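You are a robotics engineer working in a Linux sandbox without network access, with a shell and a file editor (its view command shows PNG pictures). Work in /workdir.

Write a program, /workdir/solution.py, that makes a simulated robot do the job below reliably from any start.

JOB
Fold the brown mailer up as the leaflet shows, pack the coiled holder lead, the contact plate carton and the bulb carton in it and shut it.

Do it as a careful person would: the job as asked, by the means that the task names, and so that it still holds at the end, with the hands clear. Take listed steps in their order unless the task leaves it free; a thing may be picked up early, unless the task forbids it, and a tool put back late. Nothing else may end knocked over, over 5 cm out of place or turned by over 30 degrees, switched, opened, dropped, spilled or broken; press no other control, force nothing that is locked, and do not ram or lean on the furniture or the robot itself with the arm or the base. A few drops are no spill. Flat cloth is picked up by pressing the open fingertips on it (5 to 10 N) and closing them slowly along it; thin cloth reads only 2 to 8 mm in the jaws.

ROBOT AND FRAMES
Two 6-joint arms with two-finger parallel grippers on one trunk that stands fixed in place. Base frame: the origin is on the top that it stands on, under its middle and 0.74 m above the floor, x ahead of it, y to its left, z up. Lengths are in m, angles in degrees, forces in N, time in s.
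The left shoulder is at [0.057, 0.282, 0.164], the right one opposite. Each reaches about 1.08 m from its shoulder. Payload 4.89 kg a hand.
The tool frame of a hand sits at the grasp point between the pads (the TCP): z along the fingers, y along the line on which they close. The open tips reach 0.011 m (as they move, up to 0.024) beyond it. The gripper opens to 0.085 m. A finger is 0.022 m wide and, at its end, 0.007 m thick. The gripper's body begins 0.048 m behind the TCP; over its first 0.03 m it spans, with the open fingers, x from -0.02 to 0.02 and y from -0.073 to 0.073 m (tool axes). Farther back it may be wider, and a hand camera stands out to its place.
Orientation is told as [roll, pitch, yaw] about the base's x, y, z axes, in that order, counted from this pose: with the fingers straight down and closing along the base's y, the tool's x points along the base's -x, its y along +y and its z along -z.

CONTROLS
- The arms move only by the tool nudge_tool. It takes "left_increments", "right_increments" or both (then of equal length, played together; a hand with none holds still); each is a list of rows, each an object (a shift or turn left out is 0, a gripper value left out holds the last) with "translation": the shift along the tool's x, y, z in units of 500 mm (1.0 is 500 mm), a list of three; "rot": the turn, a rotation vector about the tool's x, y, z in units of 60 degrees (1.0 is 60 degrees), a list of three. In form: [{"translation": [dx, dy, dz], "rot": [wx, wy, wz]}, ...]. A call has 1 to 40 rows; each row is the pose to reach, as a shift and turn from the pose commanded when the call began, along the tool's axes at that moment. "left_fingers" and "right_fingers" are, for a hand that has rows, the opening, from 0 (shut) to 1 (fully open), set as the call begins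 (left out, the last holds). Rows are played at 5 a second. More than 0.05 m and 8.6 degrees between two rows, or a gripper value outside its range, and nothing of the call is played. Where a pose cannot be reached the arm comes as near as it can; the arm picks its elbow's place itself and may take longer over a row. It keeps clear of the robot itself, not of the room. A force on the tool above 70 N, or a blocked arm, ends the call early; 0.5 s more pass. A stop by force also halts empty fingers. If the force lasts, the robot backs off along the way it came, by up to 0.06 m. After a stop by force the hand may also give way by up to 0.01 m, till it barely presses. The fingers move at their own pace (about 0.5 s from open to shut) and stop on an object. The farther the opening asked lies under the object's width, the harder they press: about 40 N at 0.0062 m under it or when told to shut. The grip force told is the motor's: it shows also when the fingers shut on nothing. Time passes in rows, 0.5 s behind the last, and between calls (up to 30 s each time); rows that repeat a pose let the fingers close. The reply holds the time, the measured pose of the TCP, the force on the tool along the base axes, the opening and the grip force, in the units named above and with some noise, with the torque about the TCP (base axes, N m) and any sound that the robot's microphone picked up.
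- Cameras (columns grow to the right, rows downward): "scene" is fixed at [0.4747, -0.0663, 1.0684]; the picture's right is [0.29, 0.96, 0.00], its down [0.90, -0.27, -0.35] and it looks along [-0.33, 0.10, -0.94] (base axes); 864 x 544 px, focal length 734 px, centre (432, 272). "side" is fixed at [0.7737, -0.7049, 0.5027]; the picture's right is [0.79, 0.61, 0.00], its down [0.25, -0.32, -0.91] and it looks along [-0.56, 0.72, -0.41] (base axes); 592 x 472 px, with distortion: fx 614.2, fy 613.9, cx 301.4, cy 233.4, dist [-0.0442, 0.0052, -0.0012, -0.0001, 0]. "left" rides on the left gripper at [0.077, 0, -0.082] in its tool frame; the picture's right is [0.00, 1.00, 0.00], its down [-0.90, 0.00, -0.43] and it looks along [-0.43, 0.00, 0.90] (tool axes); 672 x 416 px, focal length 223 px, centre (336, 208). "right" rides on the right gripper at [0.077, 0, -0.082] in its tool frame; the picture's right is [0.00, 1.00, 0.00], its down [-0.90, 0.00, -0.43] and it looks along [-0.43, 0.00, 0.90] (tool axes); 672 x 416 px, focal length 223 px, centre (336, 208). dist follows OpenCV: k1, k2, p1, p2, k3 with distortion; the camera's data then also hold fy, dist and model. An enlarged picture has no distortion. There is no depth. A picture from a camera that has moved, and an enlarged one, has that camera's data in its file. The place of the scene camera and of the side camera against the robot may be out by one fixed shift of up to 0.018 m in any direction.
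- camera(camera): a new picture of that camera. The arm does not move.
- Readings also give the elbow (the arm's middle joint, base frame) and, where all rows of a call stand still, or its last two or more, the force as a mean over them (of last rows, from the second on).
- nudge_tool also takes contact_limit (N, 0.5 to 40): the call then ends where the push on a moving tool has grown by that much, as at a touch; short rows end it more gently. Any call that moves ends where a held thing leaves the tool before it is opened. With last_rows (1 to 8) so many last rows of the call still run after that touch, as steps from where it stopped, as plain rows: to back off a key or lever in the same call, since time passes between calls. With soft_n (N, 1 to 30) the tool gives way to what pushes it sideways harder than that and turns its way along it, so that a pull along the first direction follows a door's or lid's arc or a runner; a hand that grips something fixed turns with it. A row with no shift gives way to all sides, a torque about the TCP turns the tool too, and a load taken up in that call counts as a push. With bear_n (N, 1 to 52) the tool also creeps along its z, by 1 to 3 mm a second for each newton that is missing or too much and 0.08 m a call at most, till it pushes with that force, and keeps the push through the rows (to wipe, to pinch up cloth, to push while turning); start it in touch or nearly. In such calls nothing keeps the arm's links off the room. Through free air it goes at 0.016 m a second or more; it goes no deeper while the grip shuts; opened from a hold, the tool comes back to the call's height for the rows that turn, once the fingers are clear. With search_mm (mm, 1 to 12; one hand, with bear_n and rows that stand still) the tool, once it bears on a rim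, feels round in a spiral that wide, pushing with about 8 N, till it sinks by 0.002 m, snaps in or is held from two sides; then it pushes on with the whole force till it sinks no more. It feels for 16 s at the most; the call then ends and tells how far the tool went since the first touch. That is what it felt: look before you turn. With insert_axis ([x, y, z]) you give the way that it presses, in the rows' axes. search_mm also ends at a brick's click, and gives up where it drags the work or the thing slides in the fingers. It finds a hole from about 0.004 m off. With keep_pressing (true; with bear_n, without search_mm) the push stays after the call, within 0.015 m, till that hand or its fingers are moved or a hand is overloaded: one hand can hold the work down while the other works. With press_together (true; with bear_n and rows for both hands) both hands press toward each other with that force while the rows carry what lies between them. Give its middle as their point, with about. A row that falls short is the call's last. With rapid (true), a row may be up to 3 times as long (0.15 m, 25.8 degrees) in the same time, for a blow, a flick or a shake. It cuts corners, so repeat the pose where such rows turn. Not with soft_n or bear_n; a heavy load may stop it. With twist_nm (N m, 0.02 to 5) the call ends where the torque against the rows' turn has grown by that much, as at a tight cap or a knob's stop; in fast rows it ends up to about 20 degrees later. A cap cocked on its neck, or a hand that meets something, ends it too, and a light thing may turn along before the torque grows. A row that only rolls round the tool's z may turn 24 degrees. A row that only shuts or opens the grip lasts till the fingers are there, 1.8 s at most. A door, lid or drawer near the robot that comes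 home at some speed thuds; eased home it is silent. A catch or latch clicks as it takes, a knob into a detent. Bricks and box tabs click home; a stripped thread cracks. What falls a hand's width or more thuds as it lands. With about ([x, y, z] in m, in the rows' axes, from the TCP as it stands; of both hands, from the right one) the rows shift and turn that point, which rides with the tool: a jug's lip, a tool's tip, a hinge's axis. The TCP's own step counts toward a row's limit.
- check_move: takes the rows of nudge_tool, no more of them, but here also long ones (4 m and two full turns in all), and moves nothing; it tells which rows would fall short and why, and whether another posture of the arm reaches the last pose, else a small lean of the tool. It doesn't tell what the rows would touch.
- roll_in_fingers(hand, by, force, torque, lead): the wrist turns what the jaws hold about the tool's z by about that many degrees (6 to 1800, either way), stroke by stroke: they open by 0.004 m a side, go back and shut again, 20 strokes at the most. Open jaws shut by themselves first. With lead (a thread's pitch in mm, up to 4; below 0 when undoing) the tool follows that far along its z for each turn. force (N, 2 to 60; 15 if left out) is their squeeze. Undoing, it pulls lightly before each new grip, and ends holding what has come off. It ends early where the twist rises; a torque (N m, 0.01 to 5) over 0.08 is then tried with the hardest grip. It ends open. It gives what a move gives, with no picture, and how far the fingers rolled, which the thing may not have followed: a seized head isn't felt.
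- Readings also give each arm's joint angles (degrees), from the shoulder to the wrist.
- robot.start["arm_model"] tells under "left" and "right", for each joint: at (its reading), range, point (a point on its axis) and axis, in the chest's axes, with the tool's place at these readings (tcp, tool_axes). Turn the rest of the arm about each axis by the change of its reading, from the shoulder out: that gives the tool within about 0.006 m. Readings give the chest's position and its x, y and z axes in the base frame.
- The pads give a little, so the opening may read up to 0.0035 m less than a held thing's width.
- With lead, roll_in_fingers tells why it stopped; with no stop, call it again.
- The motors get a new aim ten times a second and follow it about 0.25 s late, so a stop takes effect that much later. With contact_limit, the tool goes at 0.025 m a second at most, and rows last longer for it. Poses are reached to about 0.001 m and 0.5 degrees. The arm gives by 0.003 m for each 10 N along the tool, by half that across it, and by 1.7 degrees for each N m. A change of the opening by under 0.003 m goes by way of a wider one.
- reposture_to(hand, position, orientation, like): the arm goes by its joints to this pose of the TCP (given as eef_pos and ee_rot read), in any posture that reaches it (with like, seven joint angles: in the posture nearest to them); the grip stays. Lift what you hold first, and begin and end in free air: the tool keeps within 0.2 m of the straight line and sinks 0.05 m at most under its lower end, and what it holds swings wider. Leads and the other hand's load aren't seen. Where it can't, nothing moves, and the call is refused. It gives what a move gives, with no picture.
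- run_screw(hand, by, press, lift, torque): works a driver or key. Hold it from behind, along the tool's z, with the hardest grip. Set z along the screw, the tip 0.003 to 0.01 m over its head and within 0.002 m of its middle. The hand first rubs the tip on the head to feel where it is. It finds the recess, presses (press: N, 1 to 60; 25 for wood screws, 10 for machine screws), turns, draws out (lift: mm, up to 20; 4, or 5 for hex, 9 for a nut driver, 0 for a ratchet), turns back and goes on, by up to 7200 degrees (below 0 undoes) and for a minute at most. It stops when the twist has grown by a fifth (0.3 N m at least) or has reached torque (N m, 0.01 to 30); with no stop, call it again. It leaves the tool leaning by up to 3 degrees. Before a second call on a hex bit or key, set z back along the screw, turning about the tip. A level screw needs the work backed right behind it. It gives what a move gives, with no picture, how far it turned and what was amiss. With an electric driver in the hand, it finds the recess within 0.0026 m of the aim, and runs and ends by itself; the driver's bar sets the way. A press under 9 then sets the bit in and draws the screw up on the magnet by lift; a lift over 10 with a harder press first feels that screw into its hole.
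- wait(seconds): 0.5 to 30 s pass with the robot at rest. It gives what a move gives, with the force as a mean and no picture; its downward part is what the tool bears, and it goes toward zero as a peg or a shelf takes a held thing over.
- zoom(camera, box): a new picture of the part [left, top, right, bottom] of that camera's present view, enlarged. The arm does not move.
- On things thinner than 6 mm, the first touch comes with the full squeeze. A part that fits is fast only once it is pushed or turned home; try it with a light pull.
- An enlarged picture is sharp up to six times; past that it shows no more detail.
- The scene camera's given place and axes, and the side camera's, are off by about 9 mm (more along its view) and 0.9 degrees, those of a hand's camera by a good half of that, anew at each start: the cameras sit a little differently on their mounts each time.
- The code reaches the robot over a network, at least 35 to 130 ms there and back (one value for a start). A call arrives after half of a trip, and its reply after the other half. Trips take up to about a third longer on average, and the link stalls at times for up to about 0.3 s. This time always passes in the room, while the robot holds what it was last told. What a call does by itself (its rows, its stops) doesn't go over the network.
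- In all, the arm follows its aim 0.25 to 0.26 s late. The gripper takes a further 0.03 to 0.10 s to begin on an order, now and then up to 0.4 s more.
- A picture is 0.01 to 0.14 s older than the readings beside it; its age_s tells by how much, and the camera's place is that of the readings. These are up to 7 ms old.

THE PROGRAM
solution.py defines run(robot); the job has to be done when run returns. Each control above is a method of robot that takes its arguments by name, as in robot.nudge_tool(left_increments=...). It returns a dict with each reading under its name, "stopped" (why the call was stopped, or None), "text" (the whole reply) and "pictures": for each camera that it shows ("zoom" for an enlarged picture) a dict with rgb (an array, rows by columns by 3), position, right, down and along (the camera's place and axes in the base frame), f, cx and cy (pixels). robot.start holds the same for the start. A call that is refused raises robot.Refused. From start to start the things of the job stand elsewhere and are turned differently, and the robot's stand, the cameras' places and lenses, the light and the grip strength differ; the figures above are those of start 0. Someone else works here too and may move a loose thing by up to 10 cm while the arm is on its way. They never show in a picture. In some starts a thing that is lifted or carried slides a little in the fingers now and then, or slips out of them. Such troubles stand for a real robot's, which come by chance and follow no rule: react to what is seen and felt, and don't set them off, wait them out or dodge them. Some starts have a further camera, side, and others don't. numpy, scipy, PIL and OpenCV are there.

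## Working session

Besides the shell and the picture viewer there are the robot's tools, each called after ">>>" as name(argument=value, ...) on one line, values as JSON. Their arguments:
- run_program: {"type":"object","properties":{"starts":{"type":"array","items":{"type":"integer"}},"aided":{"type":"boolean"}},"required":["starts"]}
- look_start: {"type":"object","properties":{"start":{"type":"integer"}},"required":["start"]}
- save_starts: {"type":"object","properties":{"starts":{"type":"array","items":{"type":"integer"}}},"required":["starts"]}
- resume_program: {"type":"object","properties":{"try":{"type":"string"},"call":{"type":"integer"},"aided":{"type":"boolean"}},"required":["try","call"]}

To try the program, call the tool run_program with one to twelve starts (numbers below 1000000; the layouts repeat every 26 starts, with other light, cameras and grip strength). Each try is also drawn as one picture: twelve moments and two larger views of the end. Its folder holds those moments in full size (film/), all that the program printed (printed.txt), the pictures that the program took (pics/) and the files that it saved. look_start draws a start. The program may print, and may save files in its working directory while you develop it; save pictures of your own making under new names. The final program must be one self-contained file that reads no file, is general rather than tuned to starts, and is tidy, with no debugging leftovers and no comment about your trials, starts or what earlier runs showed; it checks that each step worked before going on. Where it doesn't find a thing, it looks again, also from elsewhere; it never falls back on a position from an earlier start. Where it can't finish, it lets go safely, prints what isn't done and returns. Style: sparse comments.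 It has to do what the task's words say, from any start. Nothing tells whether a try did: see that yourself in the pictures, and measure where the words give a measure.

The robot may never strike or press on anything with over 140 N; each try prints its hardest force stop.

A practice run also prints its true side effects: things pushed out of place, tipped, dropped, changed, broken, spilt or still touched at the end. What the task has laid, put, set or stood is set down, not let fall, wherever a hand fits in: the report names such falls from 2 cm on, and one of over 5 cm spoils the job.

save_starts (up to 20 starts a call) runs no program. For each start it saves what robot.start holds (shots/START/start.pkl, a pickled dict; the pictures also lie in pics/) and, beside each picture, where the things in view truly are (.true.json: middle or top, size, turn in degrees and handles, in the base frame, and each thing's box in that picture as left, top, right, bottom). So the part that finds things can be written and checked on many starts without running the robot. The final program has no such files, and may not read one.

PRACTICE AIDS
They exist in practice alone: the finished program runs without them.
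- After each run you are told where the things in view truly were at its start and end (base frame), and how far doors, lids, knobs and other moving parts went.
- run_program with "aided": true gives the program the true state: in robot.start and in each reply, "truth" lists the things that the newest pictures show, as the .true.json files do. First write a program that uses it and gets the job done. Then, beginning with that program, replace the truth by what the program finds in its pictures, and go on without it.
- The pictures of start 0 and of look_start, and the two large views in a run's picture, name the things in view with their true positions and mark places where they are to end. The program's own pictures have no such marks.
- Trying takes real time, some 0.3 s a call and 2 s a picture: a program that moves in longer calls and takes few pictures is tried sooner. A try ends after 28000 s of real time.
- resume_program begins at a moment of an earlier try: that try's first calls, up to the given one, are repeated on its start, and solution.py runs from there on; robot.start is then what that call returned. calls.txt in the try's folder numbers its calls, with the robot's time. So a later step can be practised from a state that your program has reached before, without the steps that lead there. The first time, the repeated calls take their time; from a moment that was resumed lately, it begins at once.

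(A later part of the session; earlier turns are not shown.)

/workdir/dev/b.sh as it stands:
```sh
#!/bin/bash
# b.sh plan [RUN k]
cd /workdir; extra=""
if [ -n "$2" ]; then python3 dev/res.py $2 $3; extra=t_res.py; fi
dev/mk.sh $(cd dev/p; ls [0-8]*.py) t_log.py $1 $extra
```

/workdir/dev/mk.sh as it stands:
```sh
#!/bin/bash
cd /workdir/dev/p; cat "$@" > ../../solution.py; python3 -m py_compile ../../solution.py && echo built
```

```bash
cd /workdir && cat dev/p/00_geom.py dev/p/10_rig.py dev/p/20_model.py
```

```text
"""Folds the mailer, packs the coil and the two cartons in it and shuts it. Lengths are in mm, angles in degrees."""
import itertools
import math

import cv2
import numpy as np
from scipy.ndimage import map_coordinates
from scipy.optimize import least_squares
from scipy.spatial.transform import Rotation

EX, EY, UP = np.eye(3)
DOWN = -UP
SIDE = {'left': 1, 'right': -1}
EYE = np.array([77.0, 0, -82])


class Trouble(Exception):
    """A step did not work out."""


def vec(*a):
    return np.array(a, float)


def sin(a):
    return math.sin(math.radians(a))


def cos(a):
    return math.cos(math.radians(a))


def norm(v):
    return float(np.linalg.norm(v))


def unit(v):
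    return np.asarray(v, float) / norm(v)


def level(a):
    return vec(cos(a), sin(a), 0)


def bearing(v):
    return math.degrees(math.atan2(v[1], v[0]))


def spin(v):
    return cv2.Rodrigues(np.radians(np.asarray(v, float)))[0]


def rotvec(R):
    return Rotation.from_matrix(R).as_rotvec(degrees=True)


def axes(z, x):
    z = unit(z)
    x = unit(x - z * np.dot(x, z))
    return np.column_stack([x, np.cross(z, x), z])


def lean(toward, by):
    """The way the fingers point when the hand leans toward a level direction."""
    return DOWN * cos(by) - toward * sin(by)


def tip_reach(opening):
    return float(np.interp(opening, [10, 30, 50, 70, 85], [24, 23, 20.5, 16, 11]))


def tool(tip, z, x, opening=0):
    """The TCP's pose that puts the middle of the fingertips at tip; x is the camera's side."""
    R = axes(z, x)
    return tip - R[:, 2] * tip_reach(opening), R


def shifted(pose, by):
    return pose[0] + by, pose[1]


def backed(pose, by):
    return shifted(pose, -by * pose[1][:, 2])


def steps(a, b, most):
    return np.linspace(a, b, max(1, math.ceil(abs(b - a) / most)) + 1)[1:]


class Frame:
    """A place on the table with a heading."""

    def __init__(self, x, y, yaw):
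        self.c, self.yaw, self.R = vec(x, y, 0), yaw, spin(UP * yaw)

    def values(self):
        return vec(*self.c[:2], self.yaw)

    def point(self, p):
        return self.c + np.asarray(p, float) @ self.R.T

    def local(self, p):
        return (p - self.c) @ self.R

    def tool(self, tip, z, x, opening=0):
        return tool(self.point(tip), self.R @ z, self.R @ x, opening)

    def carry(self, pose, goal):
        """Where a pose that is fixed to this frame comes when the frame moves to goal."""
        return goal.point(self.local(pose[0])), goal.R @ self.R.T @ pose[1]

    def toward(self, goal):
        a, b = self.values(), goal.values()
        return [Frame(*(a + (b - a) * s)) for s in steps(0, 1, 1 / max(1, norm((b - a) / [15, 15, 4])))]


class Arm:
    """Kinematics of one arm, from the model that the robot gives."""
    USED = [0, 1, 3, 4, 5, 6]

    def __init__(self, model, chest):
        self.at = np.array(model['at'])[self.USED]
        self.low, self.high = np.array(model['range'])[self.USED].T
        self.points = np.array(model['point'])[self.USED] * 1000 + chest
        self.dirs = np.array([unit(model['axis'][i]) for i in self.USED])
        self.tcp = np.array(model['tcp']) * 1000 + chest
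        self.tool = Rotation.from_matrix(np.array(model['tool_axes']).T).as_matrix()
        self.base = self.points[0] * [1, 1, 0]

    def forward(self, q):
        R, t, points, dirs = np.eye(3), np.zeros(3), [], []
        for p, a, d in zip(self.points, self.dirs, q - self.at):
            points.append(R @ p + t)
            dirs.append(R @ a)
            S = spin(a * d)
            R, t = R @ S, t + R @ (p - S @ p)
        return R @ self.tcp + t, R @ self.tool, np.array(points), np.array(dirs)

    def solve(self, pose, q):
        q = np.array(q, float)
        for _ in range(60):
            t, S, points, dirs = self.forward(q)
            error = np.concatenate([pose[0] - t, 300 * cv2.Rodrigues(pose[1] @ S.T)[0].ravel()])
            if norm(error) < 0.2:
                return q
            J = np.vstack([np.cross(dirs, t - points).T, 300 * dirs.T])
            d = np.degrees(J.T @ np.linalg.solve(J @ J.T + 10 * np.eye(6), error))
            q += d / max(1, np.abs(d).max() / 20)
        return None

    def posture(self, pose):
        """Elbow-up joint angles for a pose, or None where it is out of reach."""
        seed = vec(45, 0, 110, 110, 90, 0)
        _, S, _, dirs = self.forward(seed)
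        twist = Rotation.from_matrix(S.T @ pose[1]).as_quat()[2:]
        seed[5] = math.degrees(2 * math.atan2(*twist)) * np.dot(dirs[5], S[:, 2])
        q = self.solve(pose, seed)
        if q is None:
            return None
        q[5] = (q[5] + 180) % 360 - 180
        return q if np.all(q > self.low + 1) and np.all(q < self.high - 1) else None

    def glide(self, start, goal, n=8):
        """Poses along a straight line, turning the way round that the wrist allows."""
        q0, q1 = self.posture(start), self.posture(goal)
        if q0 is None or q1 is None:
            raise Trouble('a pose is out of reach')
        return [(start[0] + (goal[0] - start[0]) * s, self.forward(q0 + (q1 - q0) * s)[1])
                for s in np.arange(1, n) / n] + [goal]

    def links(self, q):
        """The arm as capsules: (one end, other end, radius)."""
        tcp, R, p, d = self.forward(q)
        inward = unit(p[1] - p[0])
        return [(self.base, p[0], 76), (p[0], p[1] + 10 * inward, 66), (p[1], p[2] + 131 * inward, 58),
                (p[2] + 140 * inward, p[2], 64), (p[2], p[3], 48), (p[3], p[4], 50), (p[4], p[5] - 100 * R[:, 2], 50),
                (p[5] - 115 * R[:, 2], tcp - 100 * R[:, 2], 45)]


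class Hand:
    """One gripper, moved by absolute poses."""

    def __init__(self, rig, name):
        start = rig.robot.start
        self.rig, self.name, self.side = rig, name, SIDE[name]
        self.arm = Arm(start['arm_model'][name], vec(*start['chest position']) * 1000)
        self.aim = self.pose()
        self.mount, self.cast = np.zeros(6), None

    def read(self, what):
        return np.array(self.rig.last[f'{self.name}_{what}'], float)

    def pose(self):
        R = Rotation.from_euler('xyz', self.read('ee_rot'), degrees=True).as_matrix()
        return self.read('eef_pos') * 1000, R @ np.diag([-1.0, 1, -1])

    def opening(self):
        return float(self.read('opening')) * 1000

    def tip(self):
        p, R = self.pose()
        return p + R[:, 2] * tip_reach(self.opening())

    def eye_height(self):
        p, R = self.pose()
        return (p + R @ EYE)[2]

    def force(self):
        return self.read('mean force' if f'{self.name}_mean force' in self.rig.last else 'force')

    def joints(self):
        return self.read('joint angles')[Arm.USED]

    def rows(self, poses):
        p0, R0 = self.aim
        return {f'{self.name}_increments': [{'translation': (R0.T @ (p - p0) / 500).tolist(),
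                                             'rot': (rotvec(R0.T @ R) / 60).tolist()} for p, R in poses]}

    def split(self, poses):
        """Rows short enough for the robot, through these poses."""
        fine = []
        for (p, R), (q, S) in zip([self.aim] + poses, poses):
            w = rotvec(R.T @ S)
            fine += [(p + (q - p) * s, R @ spin(w * s)) for s in steps(0, 1, 1 / max(1, norm(q - p) / 40, norm(w) / 8))]
        return fine

    def move(self, *poses, grip=None, **options):
        """Goes through the poses; tells whether a touch that was asked for ended the move."""
        todo = list(poses)
        if norm(self.force()) < 2.5:
            self.aim = self.pose()
        for _ in range(12):
            todo = self.split(todo)
            n = next((i for i, (_, R) in enumerate(todo) if i == 40 or norm(rotvec(self.aim[1].T @ R)) > 150), len(todo))
            if grip is not None:
                options[f'{self.name}_fingers'] = min(1.0, grip / 85)
            stopped = self.rig.call('nudge_tool', **self.rows(todo[:n]), **options)['stopped']
            if stopped:
                for hand in self.rig.hands:
                    hand.aim = hand.pose()
                if 'held thing' in stopped:
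                    todo = todo[min(range(n), key=lambda i: norm(todo[i][0] - self.aim[0])):]
                    continue
                if 'contact_limit' in options and 'as was asked' in stopped:
                    return True
                raise Trouble(f'the {self.name} hand was {stopped.split(";")[0]}')
            self.aim, todo, grip = todo[n - 1], todo[n:], None
            options.pop(f'{self.name}_fingers', None)
            if 'bear_n' not in options and norm(self.pose()[0] - self.aim[0]) > 7 + 0.5 * norm(self.force()):
                self.aim = self.pose()
                raise Trouble(f'the {self.name} hand fell short')
            if not todo:
                return False
        raise Trouble(f'the {self.name} hand keeps stopping')

    def grip(self, opening):
        self.move(*[self.aim] * 3, grip=opening)
        return self.opening()

    def glide(self, *poses, grip=None):
        way = [self.aim] + list(poses)
        self.move(*[p for a, b in zip(way, way[1:]) for p in self.arm.glide(a, b, self.parts(a, b))], grip=grip)

    @staticmethod
    def parts(a, b):
        return 1 if norm(rotvec(a[1].T @ b[1])) < 5 and norm(a[0] - b[0]) < 100 else 8

    def settle(self, pose, grip=None):
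        """Comes to a pose in free air, closer than one move does."""
        for _ in range(3):
            self.move(pose, pose, grip=grip)
            if norm(self.pose()[0] - pose[0]) < 0.45 or norm(self.force()) > 2.5:
                break
            grip = None

    def rise(self, height):
        if self.tip()[2] < height - 5:
            self.move(shifted(self.pose(), (height - self.tip()[2]) * UP))

    def press(self, touching, force):
        """From a pose that just touches, presses down with about this force and keeps it up."""
        depth = 2
        while depth < force / 2 + 6:
            self.move(*[shifted(touching, depth * DOWN)] * 3)
            if self.force()[2] > 0.85 * force:
                return
            depth += np.clip((force - self.force()[2]) / 4, 0.5, 4)
        raise Trouble(f'the {self.name} hand finds nothing to press on')

    def look(self):
        return View(self.rig, self.rig.call('camera', camera=self.name)['pictures'][self.name], self)


class Rig:
    def __init__(self, robot):
        self.robot, self.last, self.clicks, self.edge = robot, robot.start, 0, 280
        self.left, self.right = self.hands = [Hand(self, name) for name in SIDE]

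    def call(self, control, **arguments):
        try:
            reply = getattr(self.robot, control)(**arguments)
        except self.robot.Refused as why:
            raise Trouble(f'{control} was refused: {why}') from why
        if 'left_eef_pos' in reply:
            self.last = reply
        self.clicks += sum(line.startswith('heard') and 'click' in line for line in reply['text'].split('\n'))
        return reply

    def wait(self, seconds):
        for _ in range(math.ceil(seconds / 30)):
            self.call('wait', seconds=min(seconds, 30))


# The mailer's own axes: X toward the front wall, Y along it, Z up, from the middle of its bottom.
CARD, WALL_X, WALL_Y, WALL_TOP = 3, 51.3, 82.9, 56.5


def blank():
    """Each panel of the flat mailer: its parent, a point on its crease, the crease's axis, its outline."""
    def both(*half):
        return list(half) + [(x, -y) for x, y in half[::-1]]

    corner = [(-234.5 - 22 * sin(a), 45.7 + 22 * cos(a)) for a in range(0, 91, 18)]
    panels = {'bottom': (None, (0, 0), EY, both((WALL_X, WALL_Y), (-WALL_X, WALL_Y))),
              'front': ('bottom', (WALL_X, 0), -EY, both((106, 80), (WALL_X, 80))),
              'back': ('bottom', (-WALL_X, 0), EY, both((-WALL_X, 80), (-106.4, 80))),
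              'lid': ('back', (-106.4, 0), EY, both((-106.4, 72.3), (-207, 72.3))),
              'tuck': ('lid', (-207, 0), EY, both((-207, 67.7), *corner))}
    ear = [(54.5, 80), (104, 80), (103, 102), (88, 127), (58, 127), (54.5, 123.5)]
    wing = [(-109.5, 72.3), (-111.5, 81), (-117.5, 93), (-127, 104), (-139, 112.5), (-153, 118.5), (-184.5, 118.5),
            (-201, 72.3)]
    for s in (1, -1):
        for name, parent, outline in (
                ('front ear', 'front', ear), ('back ear', 'back', [(-x, y) for x, y in ear]), ('wing', 'lid', wing),
                ('outer', 'bottom', [(52.8, WALL_Y), (52.8, 138.1), (-52.8, 138.1), (-52.8, WALL_Y)]),
                ('top', ('outer', s), [(48.8, 138.1), (48.5, 145.3), (-48.5, 145.3), (-48.8, 138.1)]),
                ('inner', ('top', s), [(48.5, 145.3), (45.7, 197.7), (-45.7, 197.7), (-48.5, 145.3)])):
            panels[name, s] = (parent, (0, s * outline[0][1]), s * EX, [(x, s * y) for x, y in outline])
    return panels


PANELS = blank()


def fold(angles):
    """Each panel's rotation and shift for these crease angles."""
    folds = {None: (np.eye(3), np.zeros(3))}
    for name, (parent, at, axis, _) in PANELS.items():
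        (R, t), S, p = folds[parent], spin(axis * angles.get(name, 0)), vec(*at, CARD / 2)
        folds[name] = R @ S, t + R @ (p - S @ p)
    return [np.array(part) for part in zip(*(folds[name] for name in PANELS))]


def folded(angles, panel, points):
    R, t = fold(angles)
    return np.einsum('nij,nj->ni', R[panel], points) + t[panel]


def samples():
    """Points over the panels' faces, and points along their edges with the edges' directions."""
    faces, edges = [], []
    for i, (*_, outline) in enumerate(PANELS.values()):
        grid = itertools.product(range(-250, 110, 14), range(-196, 197, 14))
        faces += [(i, x, y, CARD / 2) for x, y in grid if cv2.pointPolygonTest(np.float32(outline), (x, y), False) > 0]
        for a, b in zip(outline, outline[1:] + outline[:1]):
            a, b = vec(*a, 0), vec(*b, 0)
            n = max(1, round(norm(b - a) / 5))
            edges += [(i, *(a + (b - a) * (k + 0.5) / n), *unit(b - a)) for k in range(n)]
    faces, edges = np.array(faces), np.array(edges)
    return (faces[:, 0].astype(int), faces[:, 1:]), (edges[:, 0].astype(int), edges[:, 1:4], edges[:, 4:])


FACES, EDGES = samples()
```

```bash
cd /workdir && cat dev/p/35_scene.py dev/p/40_fold.py dev/p/t_log.py dev/p/t_fold.py
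```

```text
def eye(at, toward, tilt=0):
    """The pose that puts a hand's camera at a place; untilted, it looks straight down."""
    R = axes(lean(level(toward), 25.5 + tilt), -level(toward))
    return vec(*at) - R @ EYE, R


class Scene:
    """What is known of the mailer and the things to be packed, and the looking that keeps it true."""

    def __init__(self, robot):
        self.rig = Rig(robot)
        self.left, self.right = self.hands = self.rig.hands
        self.box, self.angles = None, {}
        self.coil, self.plates, self.bulb = self.items = items()

    def hand(self, side):
        return self.left if side > 0 else self.right

    def pose(self, tip, z, x, opening=0):
        return self.box.tool(vec(*tip), z, x, opening)

    def rest(self, hand, height=85):
        hand.rise(height)
        hand.glide(eye((360, hand.side * 270, 270), hand.side * 22, 20), grip=85)

    def survey(self):
        """Finds the table's edge, the flat mailer and the things, and with them how the cameras sit."""
        for hand in self.hands:
            self.rest(hand)
        views = []
        for hand in self.hands:
            views.append(hand.look())
            for y, toward, tilt in ((40, 0, 15), (30, 60, 8), (0, -75, 0)):
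                hand.glide(eye((230 + 5 * tilt, hand.side * y, 290), hand.side * toward, tilt))
                views.append(hand.look())
            self.rest(hand)
        self.rig.edge = table_edge(views)
        box = best_cover(views[1::4], {}, Frame(220, 0, 0), 220, 180, 25)
        box, _, agree, _ = fit_mailer(views, best_cover(views, {}, box, 18, 6, 7), {}, hands=self.hands)
        if agree < 0.75:
            raise Trouble('the flat mailer is not made out')
        self.box, self.rig.edge = box, table_edge(views)
        for item in self.items:
            item.spot(views)

    def fit(self, views):
        loose = [name for name, angle in self.angles.items() if angle]
        box = self.box
        for search in (False, True):
            if search:
                box = best_cover(views, self.angles, best_cover(views, self.angles, box, 140, 45, 21), 14, 5, 7)
            box, angles, agree, doubt = fit_mailer(views, box, self.angles, loose)
            if agree > 0.6 and np.all(doubt < [1.2, 1.2, 0.7]):
                self.box, self.angles = box, angles
                return True
        return False

    def track(self, idle):
        """Looks at the mailer again, if need be from elsewhere with the idle hand; tells whether it is where it was."""
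        before, views = self.box, [hand.look() for hand in self.hands if hand.eye_height() > 120]
        if not self.fit(views):
            idle.glide(eye((self.rig.edge + 40, idle.side * 130, 400), idle.side * 30, 5))
            views.append(idle.look())
            self.rest(idle)
            if not self.fit(views):
                raise Trouble('the mailer is not seen as it should be')
        return norm(self.box.c - before.c) < 5 and abs(self.box.yaw - before.yaw) < 3

    def approach(self, hand, place, grip):
        """Brings a hand to a pose at the mailer while the other one watches whether the mailer stays put."""
        for _ in range(4):
            hand.glide(place(), grip=grip)
            if self.track(self.hand(-hand.side)):
                return
        raise Trouble('the mailer does not lie still')

    def expect(self, name, low, high):
        if not low < self.angles[name] < high:
            raise Trouble(f'the {name} crease stands at {self.angles[name]:.0f} degrees')


def on_wall(end, angle, r, y, inward=0):
    """A point r from the crease of the front (end 1) or back (end -1) wall, with the wall at this angle."""
    out = WALL_X + r * cos(angle) - inward * sin(angle)
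    return vec(end * out, y, CARD / 2 + r * sin(angle) + inward * cos(angle))


class Folder(Scene):
    """The folding of the tray. Card springs back, so each crease is bent well past its place and held there."""

    def pinch(self, hand):
        if not 1.5 < hand.grip(0) < 6:
            raise Trouble('the card is not between the fingers')

    def slide(self, hand, *goals):
        """Draws the mailer over the table by the wall that a hand holds."""
        start, held = self.box, hand.aim
        way = [f for a, b in zip((start,) + goals, goals) for f in a.toward(b)]
        hand.move(*[start.carry(held, f) for f in way])
        self.box = goals[-1]
        if hand.opening() < 1.5:
            raise Trouble('the mailer slipped out of the fingers')

    def station(self, yaw):
        """Where the mailer is worked on: turned so that the flaps of one side overhang the table's edge."""
        return Frame(self.rig.edge - 80, float(np.interp(yaw, [-62, 0, 62, 95], [-15, 0, 10, 0])), yaw)

    def way_to_station(self):
        first = self.station(95)
        return Frame(*first.c[:2], self.box.yaw), first

    def prise_front(self, hand, y):
        """Lifts the flat front wall by the friction of a fingertip pressed against its edge."""
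        def at(angle, overlap):
            return self.pose(on_wall(1, angle, 54.7 - overlap, y, -CARD / 2) + 6.5 * EX + 0.3 * UP, DOWN, EY)

        def push(angle):
            return hand.force() @ self.box.R @ vec(cos(angle), 0, sin(angle))

        overlap, wanted = -3.0, 16
        hand.move(shifted(at(0, overlap), 5 * UP))
        hand.settle(at(0, overlap))
        while push(0) < 0.8 * wanted:
            overlap += 1.5 if push(0) < 1.5 else (wanted - push(0)) / 2.5
            if overlap > 13:
                raise Trouble('the edge of the front wall is not felt')
            hand.move(*[at(0, overlap)] * 3)
        stages = (0, 4, 10, 18, 28, 40, 57)
        for a, b in zip(stages, stages[1:]):
            hand.move(at((a + b) / 2, overlap), *[at(b, overlap)] * 3)
            overlap += np.clip((wanted - push(b)) / 3, -1, 1)
        hand.move(at(50, 0), at(38, -4), shifted(at(30, -14), 15 * UP))

    def take_front(self):
        """One hand pins the bottom while the other lifts the front wall and takes it between the fingers."""
        hand, pin, y = self.left, self.right, 35
        self.approach(pin, lambda: self.pose((-10, -10, 60), DOWN, -EX, 70), 70)
        pin.move(self.pose((-10, -10, 8), DOWN, -EX, 70))
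        pin.press(self.pose((-10, -10, CARD), DOWN, -EX, 70), 42)
        if not self.track(hand):
            raise Trouble('the mailer has moved')
        hand.glide(self.pose((125, y, 60), DOWN, EY), grip=0)
        self.prise_front(hand, y)

        def scoop(angle, r, inward=0):
            return self.pose(on_wall(1, angle, r, y, inward), lean(EX, 35), EY, 28)

        hand.move(backed(scoop(27, 55), 20), grip=28)
        hand.move(backed(scoop(27, 55), -10), scoop(42, 45, 6), scoop(55, 44, 12), scoop(55, 24, 12))
        hand.move(scoop(55, 24, 6), scoop(55, 24), grip=0)
        self.pinch(hand)
        self.rest(pin)
        return y

    def raise_front(self):
        hand, y = self.left, self.take_front()

        def roll(*angles):
            hand.move(*[self.pose(on_wall(1, a, 24, y), lean(EX, 90 - a), EY) for a in angles])

        roll(*steps(55, 90, 7))
        self.angles['front'] = 90
        self.slide(hand, *self.way_to_station())
        roll(*steps(90, 144, 7))
        self.rig.wait(30)
        roll(*steps(144, 88, 7))
        self.angles['front'] = 85
        hand.grip(30)
        self.rest(hand)
        self.track(self.right)
        self.expect('front', 70, 100)

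    def raise_back(self):
        """Rolls the back wall up by its ear, which overhangs the table's edge."""
        hand = self.right

        def at(angle, lift=0):
            radial = vec(-cos(angle), 0, sin(angle))
            return self.pose(on_wall(-1, angle, 33, -101) + lift * UP, EY - radial, radial)

        self.approach(hand, lambda: shifted(backed(at(0), 60), 100 * UP), 30)
        hand.move(backed(at(0), 60))
        hand.move(at(0), at(0))
        self.pinch(hand)
        hand.move(*[at(a, min(2, a / 10)) for a in steps(0, 151, 7)])
        self.rig.wait(30)
        hand.move(*[at(a, 1) for a in steps(151, 90, 8)], at(90))
        self.angles['back'] = 86
        hand.grip(25)
        hand.move(backed(at(90), 60))
        self.rest(hand)
        self.track(hand)
        self.expect('back', 70, 100)

    def hold(self, hand, yaw):
        """A hand takes the front wall near its own end and turns the mailer; it keeps hold."""
        def at(z):
            return self.pose((52, hand.side * 45, z), DOWN, hand.side * EY)

        self.approach(hand, lambda: at(85), 44)
        hand.move(at(27))
        hand.move(at(24), at(24), grip=0)
        self.pinch(hand)
        self.angles['front'] = 90
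        self.slide(hand, self.station(yaw))
        self.track(self.hand(-hand.side))

    def let_go(self, hand):
        hand.grip(30)
        self.rest(hand)

    def against(self, point, normal, z, x):
        """The pose whose foremost fingertip corner lies on a face."""
        a, b, c = axes(z, x).T @ normal
        return self.pose(point + max(11 * abs(a) + 6.5 * abs(b), 8 * abs(a) + 13 * abs(b) + 6 * c) * normal, z, x)

    def fold_ear(self, end, side):
        """A shut finger sweeps an ear inward till it lies against its wall."""
        hand, off = self.hand(side), self.box.R @ vec(0, side * 50, 20)
        crease = on_wall(end, self.angles['front' if end > 0 else 'back'], 16.5, side * 80, -CARD / 2)

        def at(angle):
            along, normal = vec(-end * sin(angle), side * cos(angle), 0), vec(end * cos(angle), side * sin(angle), 0)
            z = -unit(vec(-end * np.interp(angle, [60, 150], [0.15, 0.4]), 1.1 * side, 1))
            return self.against(crease + 34 * along + 1.5 * normal, normal, z, EX)

        hand.glide(shifted(at(-25), 1.5 * off), grip=0)
        hand.move(at(-25))
        hand.move(*[at(a) for a in range(-10, 171, 15)])
        self.rig.wait(10)
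        hand.move(*[at(a) for a in range(155, 60, -15)], shifted(at(65), off))
        self.angles['front ear' if end > 0 else 'back ear', side] = 100

    def straighten_back(self, side):
        z = -unit(vec(-0.27, 1.1 * side, 1))
        self.hand(side).move(*[self.against(vec(x, side * y, 36), -EX, z, EX)
                               for x, y in ((0, 170), (-90, 170), (-90, 62), (-49, 62), (-49, 62), (-75, 62), (-75, 170))])

    def fold_ears(self, side):
        self.fold_ear(1, side)
        self.fold_ear(-1, side)
        self.straighten_back(side)

    def close_side(self, side):
        """Raises a side flap between the open fingers; the outer finger rolls it over, the inner one tucks it down."""
        hand, wide = self.hand(side), 42

        def at(out, up, tilt, offset, opening=wide):
            tip = vec(6, side * (out + offset * cos(tilt)), up - offset * sin(tilt))
            return self.pose(tip, lean(side * EY, tilt), EX, opening)

        def raised(a):
            return at(WALL_Y + 92 * cos(a) + 1.5 * sin(a), 1.5 + 92 * sin(a) - 1.5 * cos(a),
                      np.interp(a, [50, 90], [90, 60]), wide / 2 + 6.5)

        def rolled(a):
            return at(79.3 + 32 * cos(a) + 1.5 * sin(a), 58 + 32 * sin(a) - 1.5 * cos(a),
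                      np.interp(a, [90, 120, 150, 180], [60, 45, 30, 20]), wide / 2 + np.interp(a, [140, 180], [6.5, 3]))

        clear = shifted(raised(-14), self.box.R @ (side * 60 * EY))
        hand.glide(shifted(clear, 120 * UP), grip=wide)
        hand.move(clear, raised(-14))
        hand.move(*[raised(a) for a in range(0, 91, 10)], *[rolled(a) for a in range(100, 181, 10)])
        hand.move(*[at(86.5, up, tilt, -wide / 2) for up, tilt in ((35, 10), (25, 5), (16, 3))])
        for opening in (30, 22, 14):
            hand.move(*[at(85.5, 16, 0, -opening / 2, opening)] * 3, grip=opening)
        clicks = self.rig.clicks
        for squeeze in (8.8, 8, 7, 6, 5):
            hand.move(*[at(79.6, 19, 0, 0, 0)] * 2)
            hand.grip(squeeze)
            hand.move(*[at(79.6, up, 0, 0, 0) for up in (16, 13, 10, 8, 6, 4, 4)])
            hand.grip(14)
            if self.rig.clicks > clicks:
                break
        hand.grip(20)
        hand.move(at(79.6, 80, 0, 0, 0))
        if self.rig.clicks == clicks:
            raise Trouble('the tab of a side wall did not click into its slot')
        self.angles.update({('outer', side): 90, ('top', side): 81, ('inner', side): 99})

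    def on_lid(self, r):
        """The point of the lid's middle line that lies r from the bottom's crease."""
        return folded(self.angles, [list(PANELS).index('lid')], vec(-WALL_X - r, 0, CARD / 2)[None])[0]

    def fold_wing(self, side):
        """Rolls a wing of the upright lid over as the side flap was, and squeezes it flat."""
        hand, wide, middle = self.hand(side), 36, self.on_lid(99)

        def at(out, ahead, tilt, offset, opening=wide):
            tip = middle + vec(ahead - offset * cos(tilt), side * (out - offset * sin(tilt)), 0)
            return self.pose(tip, vec(sin(tilt), -side * cos(tilt), 0), UP, opening)

        def rolled(a):
            r, give = np.interp(a, [45, 90], [37, 27]), np.interp(a, [-20, 0, 30, 60, 80], [0, 8, 12, 6, 0])
            return at(72.3 + r * cos(a) + 1.5 * sin(a), give + r * sin(a) - 1.5 * cos(a),
                      np.interp(a, [0, 30, 60, 90], [40, 30, 20, 12]), wide / 2 + np.interp(a, [50, 90], [6.5, 3]))

        off = self.box.R @ (side * 60 * EY)
        hand.move(shifted(hand.aim, 1.3 * off + 20 * UP))
        hand.glide(shifted(rolled(-25), off), grip=wide)
        hand.move(rolled(-25))
        hand.move(*[rolled(a) for a in range(0, 91, 10)])
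        hand.move(*[at(out, -4, tilt, -wide / 2) for out, tilt in ((55, 6), (40, 2), (22, 0))])
        for opening in (28, 20, 12.5):
            hand.move(*[at(22, -2, 0, -opening / 2, opening)] * 3, grip=opening)
        hand.move(*[at(22, -4, 0, -14, 28)] * 2, grip=28)
        hand.move(at(60, -4, 0, -14, 28), at(95, -4, 0, -14, 28))
        self.angles['wing', side] = 92
        self.rest(hand)


# ---- dev only
import pickle, traceback, time
np.set_printoptions(suppress=True, precision=1, linewidth=170)
SHORT = {'front wall': 'F', 'back wall': 'B', 'left front ear': 'lfe', 'right front ear': 'rfe', 'left back ear': 'lbe', 'right back ear': 'rbe',
         'left outer wall': 'lo', 'right outer wall': 'ro', 'left wall top': 'lt', 'right wall top': 'rt', 'left inner wall': 'li', 'right inner wall': 'ri',
         'left lid wing': 'lw', 'right lid wing': 'rw'}
DEV = dict(n=0, job=None, shots=[], truth={}, moves=[])
_call, _fit, _look, _fm = Rig.call, Scene.fit, Hand.look, fit_mailer


def _short(name):
    return name if isinstance(name, str) else name[0].replace('front ear', 'fe').replace('back ear', 'be') + '+-'[name[1] < 0]


def call(self, control, **kw):
    r = _call(self, control, **kw)
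    if control != 'check_move':
        DEV['n'] += 1
    if 'truth' in r:
        DEV['truth'] = {t['name']: t for t in r['truth']}
    if r.get('stopped'): print(f"   [{DEV['n']}] STOP", r['stopped'][:90])
    for l in r['text'].split('\n'):
        if l.startswith('heard'): print(f"   [{DEV['n']}]", l[:80])
    job = DEV['job']
    if job and job.box and control in ('nudge_tool', 'wait'):
        fr = [f.name for f in traceback.extract_stack()[:-1] if f.name not in ('move', 'glide', 'grip', 'wait', 'run', '<module>', 'settle')]
        DEV['moves'].append(f"{DEV['n']} {'/'.join(fr[-2:])} " + ' '.join(
            f"{h.name[0]} {job.box.local(h.tip())} F{h.force() @ job.box.R} o{h.opening():.1f}" for h in self.hands if f'{h.name}_increments' in kw or norm(h.force()) > 3))
        if any(f in globals().get('PROBE', ()) for f in fr[-2:]):
            T = {}
            for c in globals().get('PROBE_CAMS', ('side',)):
                T.update({t['name']: t for t in _call(self, 'camera', camera=c).get('truth', [])}); DEV['n'] += 1
            m = T.get('brown mailer', {})
            DEV['moves'][-1] += f" | {m.get('centre', '')} " + ' '.join(f"{SHORT.get(k[13:], k[13:])}={t['now']:.0f}" for k, t in sorted(T.items()) if 'now' in t and abs(t['now']) > 1.5)
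    return r


def look(self):
    pic = self.rig.call('camera', camera=self.name)['pictures'][self.name]
    job = DEV['job']
    DEV['shots'].append(dict(n=DEV['n'], hand=self.name, pic=pic, mount=self.mount.copy(), cast=self.cast, edge=self.rig.edge, truth=DEV['truth'],
                             box=job.box.values() if job.box else None, angles=dict(job.angles)))
    return View(self.rig, pic, self)


def fit_mailer(views, frame, angles, loose=(), hands=()):
    out = _fm(views, frame, angles, loose, hands)
    print(f"   [{DEV['n']}] fit {views[-1].hand.name[0]}{len(views)}", out[0].values(), 'd', out[0].values() - frame.values(), f'agree {out[2]:.2f}', out[3].round(1),
          *[f'{_short(k)}={v:.0f}' for k, v in out[1].items()])
    T = DEV['truth']
    if T:
        m = T.get('brown mailer', {})
        print('        true', m.get('centre'), m.get('yaw', 90) - 90, *[f"{SHORT.get(k[13:], k[13:])}={t['now']:.0f}" for k, t in T.items() if 'now' in t and abs(t['now']) > 1.5])
    return out


Rig.call, Hand.look = call, look


def state(job):
    return dict(box=job.box.values().tolist(), angles={k: float(v) for k, v in job.angles.items()}, edge=job.rig.edge,
                mount=[h.mount.tolist() for h in job.hands], cast=[[float(c) for c in h.cast] for h in job.hands],
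                items=[i.frame.values().tolist() if i.frame else None for i in job.items])


def restore(job, s):
    job.box, job.angles, job.rig.edge = Frame(*s['box']), s['angles'], s['edge']
    for h, m, c in zip(job.hands, s['mount'], s['cast']): h.mount, h.cast = np.array(m), c
    for i, f in zip(job.items, s['items']): i.frame = Frame(*f) if f else None


def dev_run(robot, cls, plan, resume=None):
    if resume:
        robot.start['arm_model'] = resume['model']; DEV['n'] = resume['n']
    job = DEV['job'] = cls(robot)
    states = {}
    if resume: restore(job, resume)
    try:
        for k, (name, step) in enumerate(plan(job)):
            if resume and k < resume['k']: continue
            if job.box: states[k] = dict(state(job), n=DEV['n'], k=k, model=robot.start['arm_model'])
            print(f"== {k} {name} at call {DEV['n']}")
            step()
    except Exception:
        print(traceback.format_exc()[-700:])
        for c in ('scene', 'side'):
            try: robot.camera(camera=c)
            except Exception: pass
    pickle.dump(dict(states=states, shots=DEV['shots']), open('dev.pkl', 'wb'))
    open('moves.txt', 'w').write('\n'.join(DEV['moves']))

PROBE = ("raise_back", "straighten_back", "close_side", "fold_wing")


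def plan(j):
    yield 'survey', j.survey
    yield 'front', j.raise_front
    yield 'back', j.raise_back
    for s in (-1, 1):
        yield 'hold', lambda: j.hold(j.hand(-s), -62 * s)
        yield 'ears', lambda: j.fold_ears(s)
        yield 'side', lambda: j.close_side(s)
        yield 'wing', lambda: j.fold_wing(s)
        yield 'track', lambda: j.track(j.hand(s))
        if s > 0: yield 'slide', lambda: j.slide(j.right, j.station(0))
        yield 'let go', lambda: j.let_go(j.hand(-s))
    yield 'track', lambda: j.track(j.left)


def run(robot):
    dev_run(robot, Folder, plan, globals().get('RESUME'))
```

```bash
cd /workdir && dev/b.sh t_fold.py 044 2 && cat dev/p/30_vision.py && cat dev/s3.py
```

```text
resume 044_start18 call 58
built


class View:
    """A picture of a hand's camera. Its colours are measured against the table's."""

    def __init__(self, rig, picture, hand):
        self.rig, self.hand = rig, hand
        self.place = vec(*picture['position']) * 1000
        self.axes = np.column_stack([picture[k] for k in ('right', 'down', 'along')])
        self.f, self.centre = picture['f'], vec(picture['cx'], picture['cy']) - 0.5
        red, green, blue = np.log(cv2.GaussianBlur(picture['rgb'].astype(np.float32), (0, 0), 0.6) + 3).transpose(2, 0, 1)
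        warm, lemon = red - blue, 2 * green - red - blue
        light = np.exp(np.maximum(np.maximum(red, green), blue))
        x, y, _ = self.ground(np.dstack(np.indices(warm.shape)[::-1])).transpose(2, 0, 1)
        self.ahead = np.where((x > -120) & (np.abs(y) < 540), x, np.inf)
        plain = self.over_table() & (x > 0) & (light > 75) & (np.abs(lemon) < 0.25)
        if hand.cast is None:
            if plain.sum() < 1000:
                raise Trouble('the table is not in view')
            grey = plain & (warm < np.percentile(warm[plain], 10) + 0.15)
            hand.cast = np.median(warm[grey]), np.median(lemon[grey])
        self.warm, self.lemon = warm - hand.cast[0], lemon - hand.cast[1]
        self.excess = np.exp(red) - np.exp(blue + hand.cast[0])
        grey = plain & (np.abs(self.warm) < 0.15)
        self.light = light / (np.median(light[grey]) if grey.any() else 135)
        self.table = (np.abs(self.warm) < 0.19) & (self.light > 0.42)
        self.card = (self.warm > 0.27) & (self.warm < 0.95) & (self.lemon < 0.2) & (self.light > 0.25)

    def over_table(self):
        return self.ahead < self.rig.edge - 3

    def camera(self):
        return self.place + self.axes @ self.hand.mount[:3], self.axes @ spin(self.hand.mount[3:])

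    def project(self, points):
        place, R = self.camera()
        q = (points - place) @ R
        return q[..., :2] / np.maximum(q[..., 2:], 5) * self.f + self.centre

    def ground(self, pixels, height=0):
        place, R = self.camera()
        ray = (pixels - self.centre) / self.f @ R.T[:2] + R[:, 2]
        return place + ray * (height - place[2]) / np.minimum(ray[..., 2:], -0.01)


def pick(image, pixels, order=0):
    return map_coordinates(image.astype(np.float32), np.moveaxis(pixels[..., ::-1], -1, 0), order=order)


def table_edge(views):
    """How far ahead the table ends."""
    xs, found = np.arange(200.0, 520), []
    grid = np.dstack(np.broadcast_arrays(xs, np.arange(-420.0, 300, 6)[:, None], 0))
    for view in views:
        pixels = view.project(grid)
        for table, floor in zip(pick(view.table, pixels), pick(view.card, pixels)):
            last = np.flatnonzero(np.convolve(table, np.ones(12))[:len(xs)] == 12)
            if len(last) and floor[last[-1] + 4:last[-1] + 14].sum() == 10:
                found.append(xs[last[-1]] + 0.5)
    found = np.array(found)
    agree = max((found[np.abs(found - x) < 4] for x in found), key=len, default=[])
    if len(agree) < 25:
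        raise Trouble('the edge of the table is not seen')
    return float(np.median(agree))


def best_cover(views, angles, around, reach, turn, n):
    """Of a grid of frames, the one that lays the mailer over most card and least table."""
    points = folded(angles, *FACES)
    shifts = np.array([(x, y, 0) for x in np.linspace(-reach, reach, n) for y in np.linspace(-reach, reach, n)])
    maps = [(view.card & view.over_table()) * 1.0 - view.table for view in views]
    best = []
    for yaw in around.yaw + np.linspace(-turn, turn, max(n, turn // 3 + 1)):
        placed = Frame(*around.c[:2], yaw).point(points) + shifts[:, None]
        score = sum(pick(m, view.project(placed)).sum(1) for m, view in zip(maps, views))
        best.append((score.max(), *(around.c + shifts[score.argmax()])[:2], yaw))
    return Frame(*max(best)[1:])


def silhouette(view, frame, angles):
    """The points of the mailer's edges that outline it in a view: panels, points, pixels and outward normals."""
    mask = np.zeros(view.warm.shape, np.uint8)
    for (*_, outline), R, t in zip(PANELS.values(), *fold(angles)):
        corners = np.array([(x, y, z) for x, y in outline for z in (0, CARD)]) @ R.T + t
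        cv2.fillConvexPoly(mask, cv2.convexHull(np.int32(np.round(view.project(frame.point(corners)) * 8))), 1, shift=3)
    panel, points, along = (np.concatenate([a, a]) for a in EDGES)
    under, upper, ahead = (view.project(frame.point(folded(angles, panel, points + d))) for d in (0, CARD * UP, along))
    normal = (ahead - under)[:, ::-1] * [1, -1] * np.repeat([1, -1], len(panel) // 2)[:, None]
    normal /= np.linalg.norm(normal, axis=1, keepdims=True) + 1e-9
    top = np.sum((upper - under) * normal, axis=1, keepdims=True) > 0
    pixels = np.where(top, upper, under)
    inside, rim, outside = (pick(mask, pixels + d * normal) for d in (-4, 1.8, 5))
    keep = (inside == 1) & (rim == 0) & (outside == 0) & (pick(view.over_table(), pixels + 5 * normal) == 1)
    return panel[keep], (points + top * CARD * UP)[keep], pixels[keep], normal[keep]


def card_edges(view, pixels, normal, reach):
    """Along each normal, how far off the nearest step from card to table lies (nan: none)."""
    t = np.arange(-reach - 4, reach + 4.1, 0.5)
    line = pixels[:, None] + t[:, None] * normal[:, None]
    brown, card, table = pick(view.excess, line, 1), pick(view.card, line), pick(view.table, line)
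    rows, n = np.arange(len(pixels)), len(t) - 16
    inner, outer = (sum(brown[:, k + d:k + d + n] for d in range(4)) / 4 for k in (0, 13))
    half = (inner + outer) / 2
    here, beyond = brown[:, 8:8 + n], brown[:, 9:9 + n]
    step = (here >= half) & (beyond < half) & (card[:, 2:2 + n] * table[:, 14:14 + n] == 1) & (inner > 1.5 * outer)
    k = np.argmin(np.where(step, np.abs(t[8:8 + n]), np.inf), axis=1)
    part = (here - half)[rows, k] / np.maximum((here - beyond)[rows, k], 1e-6)
    return np.where(step[rows, k], t[8 + k] + 0.5 * part, np.nan)


def fit_mailer(views, frame, angles, loose=(), hands=()):
    """Fits the mailer's outline to the views; also the loose creases and the mounts of the hands' cameras.

    Gives the frame, the angles, the share of the outline that agrees and the frame's uncertainty.
    """
    start = np.concatenate([frame.values(), [angles.get(name, 0) for name in loose], np.zeros(6 * len(hands))])
    spread = np.concatenate([[15, 15, 8], [4] * len(loose), [4, 4, 4, 0.6, 0.6, 0.6] * len(hands)])

    def unpack(x):
        for hand, mount in zip(hands, x[3 + len(loose):].reshape(-1, 6)):
            hand.mount = mount.copy()
        return Frame(*x[:3]), {**angles, **dict(zip(loose, x[3:]))}

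    def misfit(x, seen):
        frame, angles = unpack(x)
        return np.concatenate([(x - start) / spread] + [
            np.sum((view.project(frame.point(folded(angles, panel, points))) - target) * normal, axis=1)
            for view, panel, points, target, normal in seen])

    x = start
    for reach in (12, 8, 5, 3, 2):
        seen, clear = [], 0
        for view in views:
            panel, points, pixels, normal = silhouette(view, *unpack(x))
            off = card_edges(view, pixels, normal, reach)
            ok = ~np.isnan(off)
            seen.append((view, panel[ok], points[ok], (pixels + off[:, None] * normal)[ok], normal[ok]))
            known = view.card | view.table
            clear += np.sum(pick(known, pixels - 4 * normal) * pick(known, pixels + 4 * normal))
        fit = least_squares(misfit, x, args=(seen,), loss='cauchy', f_scale=reach / 4, x_scale=spread, max_nfev=15)
        x = fit.x
    agree = np.sum(np.abs(misfit(x, seen)[len(x):]) < 1.3) / max(clear, 40)
    doubt = np.sqrt(np.diag(np.linalg.pinv(fit.jac.T @ fit.jac))[:3])
    return *unpack(x), agree, doubt


class Item:
    """A thing to be packed: its size, its colour and, once seen, its frame."""

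    def __init__(self, name, size, colour):
        self.name, self.size, self.colour, self.frame = name, vec(*size), colour, None
        self.round = size[0] == size[1]
        rim = [level(a)[:2] for a in range(0, 360, 15)] if self.round else [(1, 1), (1, -1), (-1, -1), (-1, 1)]
        self.corners = np.array([(x / 2, y / 2, z) for x, y in rim for z in (0, 1)]) * self.size

    def sightings(self, view, floor=0):
        """The frames that fit a patch of its colour, with their misfit in mm."""
        gap = 1 + 2 * max(3, round(4 * view.f / (view.place[2] - floor - self.size[2])))
        mask = cv2.morphologyEx(self.colour(view).astype(np.uint8), cv2.MORPH_CLOSE, np.ones((gap, gap)))
        ways = np.array([level(a)[:2] for a in range(0, 360, 10)]).T
        found = []
        for contour in cv2.findContours(mask, cv2.RETR_EXTERNAL, cv2.CHAIN_APPROX_SIMPLE)[0]:
            hull = cv2.convexHull(contour)[:, 0]
            middle = view.ground((hull.min(0) + hull.max(0)) / 2, floor + self.size[2] / 2)
            scale = (middle - view.camera()[0]) @ view.camera()[1][:, 2] / view.f
            area = cv2.contourArea(contour) * scale ** 2 / (self.size[0] * self.size[1])
            if not (0.45 < area < 4 and -110 < middle[0] < view.rig.edge + 10 and abs(middle[1]) < 530):
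                continue
            extent = (hull @ ways).max(0) + 0.4

            def misfit(x, extent=extent, scale=scale):
                return ((view.project(Frame(*x).point(self.corners) + floor * UP) @ ways).max(0) - extent) * scale

            fit = min((least_squares(misfit, [*middle[:2], yaw], loss='soft_l1', max_nfev=25)
                       for yaw in ([0] if self.round else [0, 45, 90, 135])), key=lambda f: f.cost)
            found.append((float(np.sqrt(np.mean(fit.fun ** 2))), Frame(*fit.x)))
        return [f for f in found if f[0] < 6]

    def spot(self, views):
        """Takes the best sighting of the place that most views agree on; tells whether there was one."""
        found = [f for view in views for f in self.sightings(view)]
        if found:
            self.frame = min(found, key=lambda f: f[0] - 5 * sum(norm(f[1].c - g[1].c) < 12 for g in found))[1]
        return bool(found)


def items():
    return (Item('coiled holder lead', (47, 47, 17), lambda v: v.light < 0.3),
            Item('contact plate carton', (56, 32, 20), lambda v: (v.warm < -0.3) & (v.light > 0.15)),
            Item('bulb carton', (60, 28, 28), lambda v: (v.lemon > 0.3) & (v.warm > 0.3) & (v.light > 0.25)))


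def steady(b, h, s):
    z, x = lean(0, s * 18), s * EY
    L = reach(60)
    over(b, h, b.tip((5, s * 88, 64), z, x, L), grip=.06, high=.14)
    b.sync(h)
    b.press(h, (5, s * 88, 57), z, x, 60, 18)


def tuck(b, A, top=100, Y=10):
    x = EY
    T = vec(-72, Y, 156)
    def at(t, back=0, w=0):
        d = vec(cd(98 - t), 0, sd(98 - t))
        return b.tip(T + (16 + back) * d, -d, x)
    def first(up): return b.tip(T + vec(-4, 0, 16 + up), lean(5, 0), x)
    b.go(A, *b.glide(A, first(55)), first(0), grip=.045)
    b.grip(A, 0, 4); b.say('pinch'); b.state()
    b.go(A, *[at(t) for t in range(20, top + 1, 10)], at(top)); b.say('rolled'); b.state()
    b.go(A, *[at(t) for t in (85, 70, 60)]); b.grip(A, .03)
    b.go(A, at(60, 50)); b.state('rest')


def shut(b, A, Y=10, top=114, w=33, rho=25):
    def d(a): return vec(cd(a), 0, sd(a))
    def at(beta, tilt, w, a, Hx=-51, dz=0):
        P = vec(Hx, Y, 56.5) + (100.6 - a) * d(beta) + 1.5 * d(beta + 90)
        return b.tip(P + w / 2 * d(-tilt) + dz * UP, lean(tilt, 0), EY, reach(w))
    def clamp(beta, t):
        Q = rho * d(-t) + 1.5 * d(90 - t) - 1.5 * d(90)
        a = math.sqrt(w * w - Q[2] ** 2) - Q[0]
        return beta, math.degrees(math.asin(-Q[2] / w)) - beta, w, a, np.interp(t, [80, 110], [-51, -56])
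    b.go(A, at(112, 8, 80, 12, dz=65), at(112, 8, 80, 10), grip=.08)
    b.go(A, *[at(t, np.interp(t, [34, 80], [-10, 8]), 80, 12) for t in range(104, 33, -10)]); b.say('b34'); b.state()
    for v in (65, 50, w):
        b.go(A, *[at(34, -10, v, 12)] * 2, grip=v / 1000)
    b.say('narrow', [A]); b.state()
    for ts in ((50, 60, 70), (80, 90), (100, 107, top)):
        b.go(A, *[at(*clamp(34, t)) for t in ts]); b.say(f't{ts[-1]}', [A]); b.state()
    b.go(A, *[at(*clamp(t, top)) for t in (30, 26, 22, 19)]); b.say('in'); b.state()
    a = clamp(19, top)[3]
    b.go(A, at(18, 25, 42, a, -54), at(17, 10, 42, a, -54), at(16, -6, 42, a, -54), grip=.042); b.state()
    b.go(A, *[at(t, -6, 42, a, -54) for t in (12, 8, 4, 1, 0, -1, -1)]); b.say('down'); b.state()
    b.call('wait', seconds=20)
    b.go(A, at(10, -6, 42, a, -54), at(10, -6, 42, a, -54, 60)); b.state('rest')
```

>>> resume_program(try="044_start18", call=58, aided=true)

```text
start 18: the program ran to its end; ended at 259 s after 83 calls; force stops 0; side effects: kit box front is still touched; picture: runs/047_start18/film.png
truly, at the start (base frame, m): brown mailer middle [0.15, 0.033, 0.002], turned 121.0 degrees; coiled holder lead middle [0.054, -0.284, 0.009], turned -71.0 degrees; brown mailer inside top [0.147, 0.031, 0.003], turned 121.0 degrees; contact plate carton middle [0.028, 0.292, 0.01], turned -122.0 degrees; bulb carton middle [0.224, 0.384, 0.014], turned -107.0 degrees; brown mailer left front ear middle [0.269, -0.016, 0.002], turned to -0.0 degrees (shut 90.0, open 0.0); brown mailer front wall middle [0.218, 0.073, 0.002], turned to 0.0 degrees (shut 90.0, open 0.0); brown mailer left outer wall middle [0.206, -0.063, 0.002], turned to -0.0 degrees (shut 90.0, open 0.0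); brown mailer left wall top middle [0.222, -0.089, 0.002], turned to -0.0 degrees (shut 90.0, open 0.0); brown mailer left inner wall middle [0.237, -0.115, 0.002], turned to -0.0 degrees (shut 90.0, open 0.0); brown mailer right front ear middle [0.165, 0.16, 0.002], turned to -0.0 degrees (shut 90.0, open 0.0); brown mailer left back ear middle [0.135, -0.095, 0.002], turned to 0.0 degrees (shut 90.0, open 0.0); brown mailer right outer wall middle [0.094, 0.128, 0.002], turned to -0.0 degrees (shut 90.0, open 0.0)
truly, at the end (base frame, m): brown mailer middle [0.22, 0.01, 0.002], turned 152.0 degrees; coiled holder lead middle [0.054, -0.284, 0.009], turned -71.0 degrees; brown mailer inside top [0.218, 0.007, 0.003], turned 152.0 degrees; contact plate carton middle [0.028, 0.292, 0.01], turned -122.0 degrees; bulb carton middle [0.224, 0.384, 0.014], turned -107.0 degrees; brown mailer left inner wall middle [0.288, -0.026, 0.032], turned to 104.0 degrees (shut 90.0, open 0.0); brown mailer left outer wall middle [0.294, -0.029, 0.029], turned to 89.7 degrees (shut 90.0, open 0.0); brown mailer left wall top middle [0.291, -0.028, 0.057], turned to 75.0 degrees (shut 90.0, open 0.0); brown mailer left front ear middle [0.305, -0.002, 0.028], turned to 89.5 degrees (shut 90.0, open 0.0); brown mailer left back ear middle [0.276, -0.057, 0.03], turned to 89.5 degrees (shut 90.0, open 0.0); brown mailer front wall middle [0.245, 0.056, 0.029], turned to 89.6 degrees (shut 90.0, open 0.0); brown mailer right front ear middle [0.154, 0.104, 0.028], turned to -0.9 degrees (shut 90.0, open 0.0); brown mailer right outer wall middle [0.122, 0.062, 0.002], turned to 0.7 degrees (shut 90.0, open 0.0); brown mailer left lid wing middle [0.271, -0.091, 0.106], turned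 to 1.2 degrees (shut 90.0, open 0.0); brown mailer back wall middle [0.194, -0.039, 0.029], turned to 82.0 degrees (shut 90.0, open 0.0); brown mailer right wall top middle [0.095, 0.077, 0.002], turned to -0.2 degrees (shut 90.0, open 0.0)
truly, parts that move: brown mailer left front ear turns from 90 (shut) to 0 (open) degrees: -0 at the start, -1.1 to 168.8 on the way, 89.5 at the end; brown mailer front wall turns from 90 (shut) to 0 (open) degrees: 0 at the start, 0 to 90.5 on the way, 89.6 at the end; brown mailer left outer wall turns from 90 (shut) to 0 (open) degrees: -0 at the start, -0.5 to 91 on the way, 89.7 at the end; brown mailer left wall top turns from 90 (shut) to 0 (open) degrees: -0 at the start, -0.9 to 78.6 on the way, 75 at the end; brown mailer left inner wall turns from 90 (shut) to 0 (open) degrees: -0 at the start, -0.4 to 110.5 on the way, 104 at the end; brown mailer right front ear turns from 90 (shut) to 0 (open) degrees: -0 at the start, -1 to -0 on the way, -0.9 at the end; brown mailer left back ear turns from 90 (shut) to 0 (open) degrees: 0 at the start, -10.6 to 166.3 on the way, 89.5 at the end; brown mailer right outer wall turns from 90 (shut) to 0 (open) degrees: -0 at the start, -0 to 0.7 on the way, 0.7 at the end
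== 2 back at call 58
   [61] fit l1 [216.6  -3.1  95.2] d [ 0.5 -2.1  0.1] agree 0.72 [0.7 0.3 0.2] front=87
        true [0.217, -0.001, 0.002] -265.0 F=86
   [84] fit r2 [216.4   0.8  93.4] d [-0.3  3.9 -1.8] agree 0.67 [0.4 0.3 0.2] front=88 back=82
        true [0.217, 0.002, 0.002] -267.0 B=84 F=85
== 3 hold at call 84
   [87] fit r2 [217.5   1.3  92.8] d [ 1.1  0.4 -0.6] agree 0.79 [0.3 0.2 0.1] front=86 back=82
        true [0.217, 0.002, 0.002] -267.0 F=85 B=84 rbe=-6
   [93] fit r2 [219.8   9.   61.8] d [ 0.3 -1.  -0.2] agree 0.79 [0.2 0.2 0.1] front=90 back=81
        true [0.219, 0.01, 0.002] 62.0 F=90 B=81 rbe=-6
== 4 ears at call 93
== 5 side at call 105
   [118] STOP stopped in row 3 (right hand): the held thing left the tool; the commanded pose is now the
   [126] STOP stopped in row 5 (right hand): the held thing left the tool; the commanded pose is now the
Traceback (most recent call last):
  File "solution.py", line 960, in dev_run
    step()
    ~~~~^^
  File "solution.py", line 979, in <lambda>
    yield 'side', lambda: j.close_side(s)
                          ~~~~~~~~~~~~^^^
  File "solution.py", line 838, in close_side
    hand.grip(14)
    ~~~~~~~~~^^^^
  File "solution.py", line 257, in grip
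    self.move(*[self.aim] * 3, grip=opening)
    ~~~~~~~~~^^^^^^^^^^^^^^^^^^^^^^^^^^^^^^^
  File "solution.py", line 251, in move
    raise Trouble(f'the {self.name} hand fell short')
<run_path>.Trouble: the right hand fell short
```

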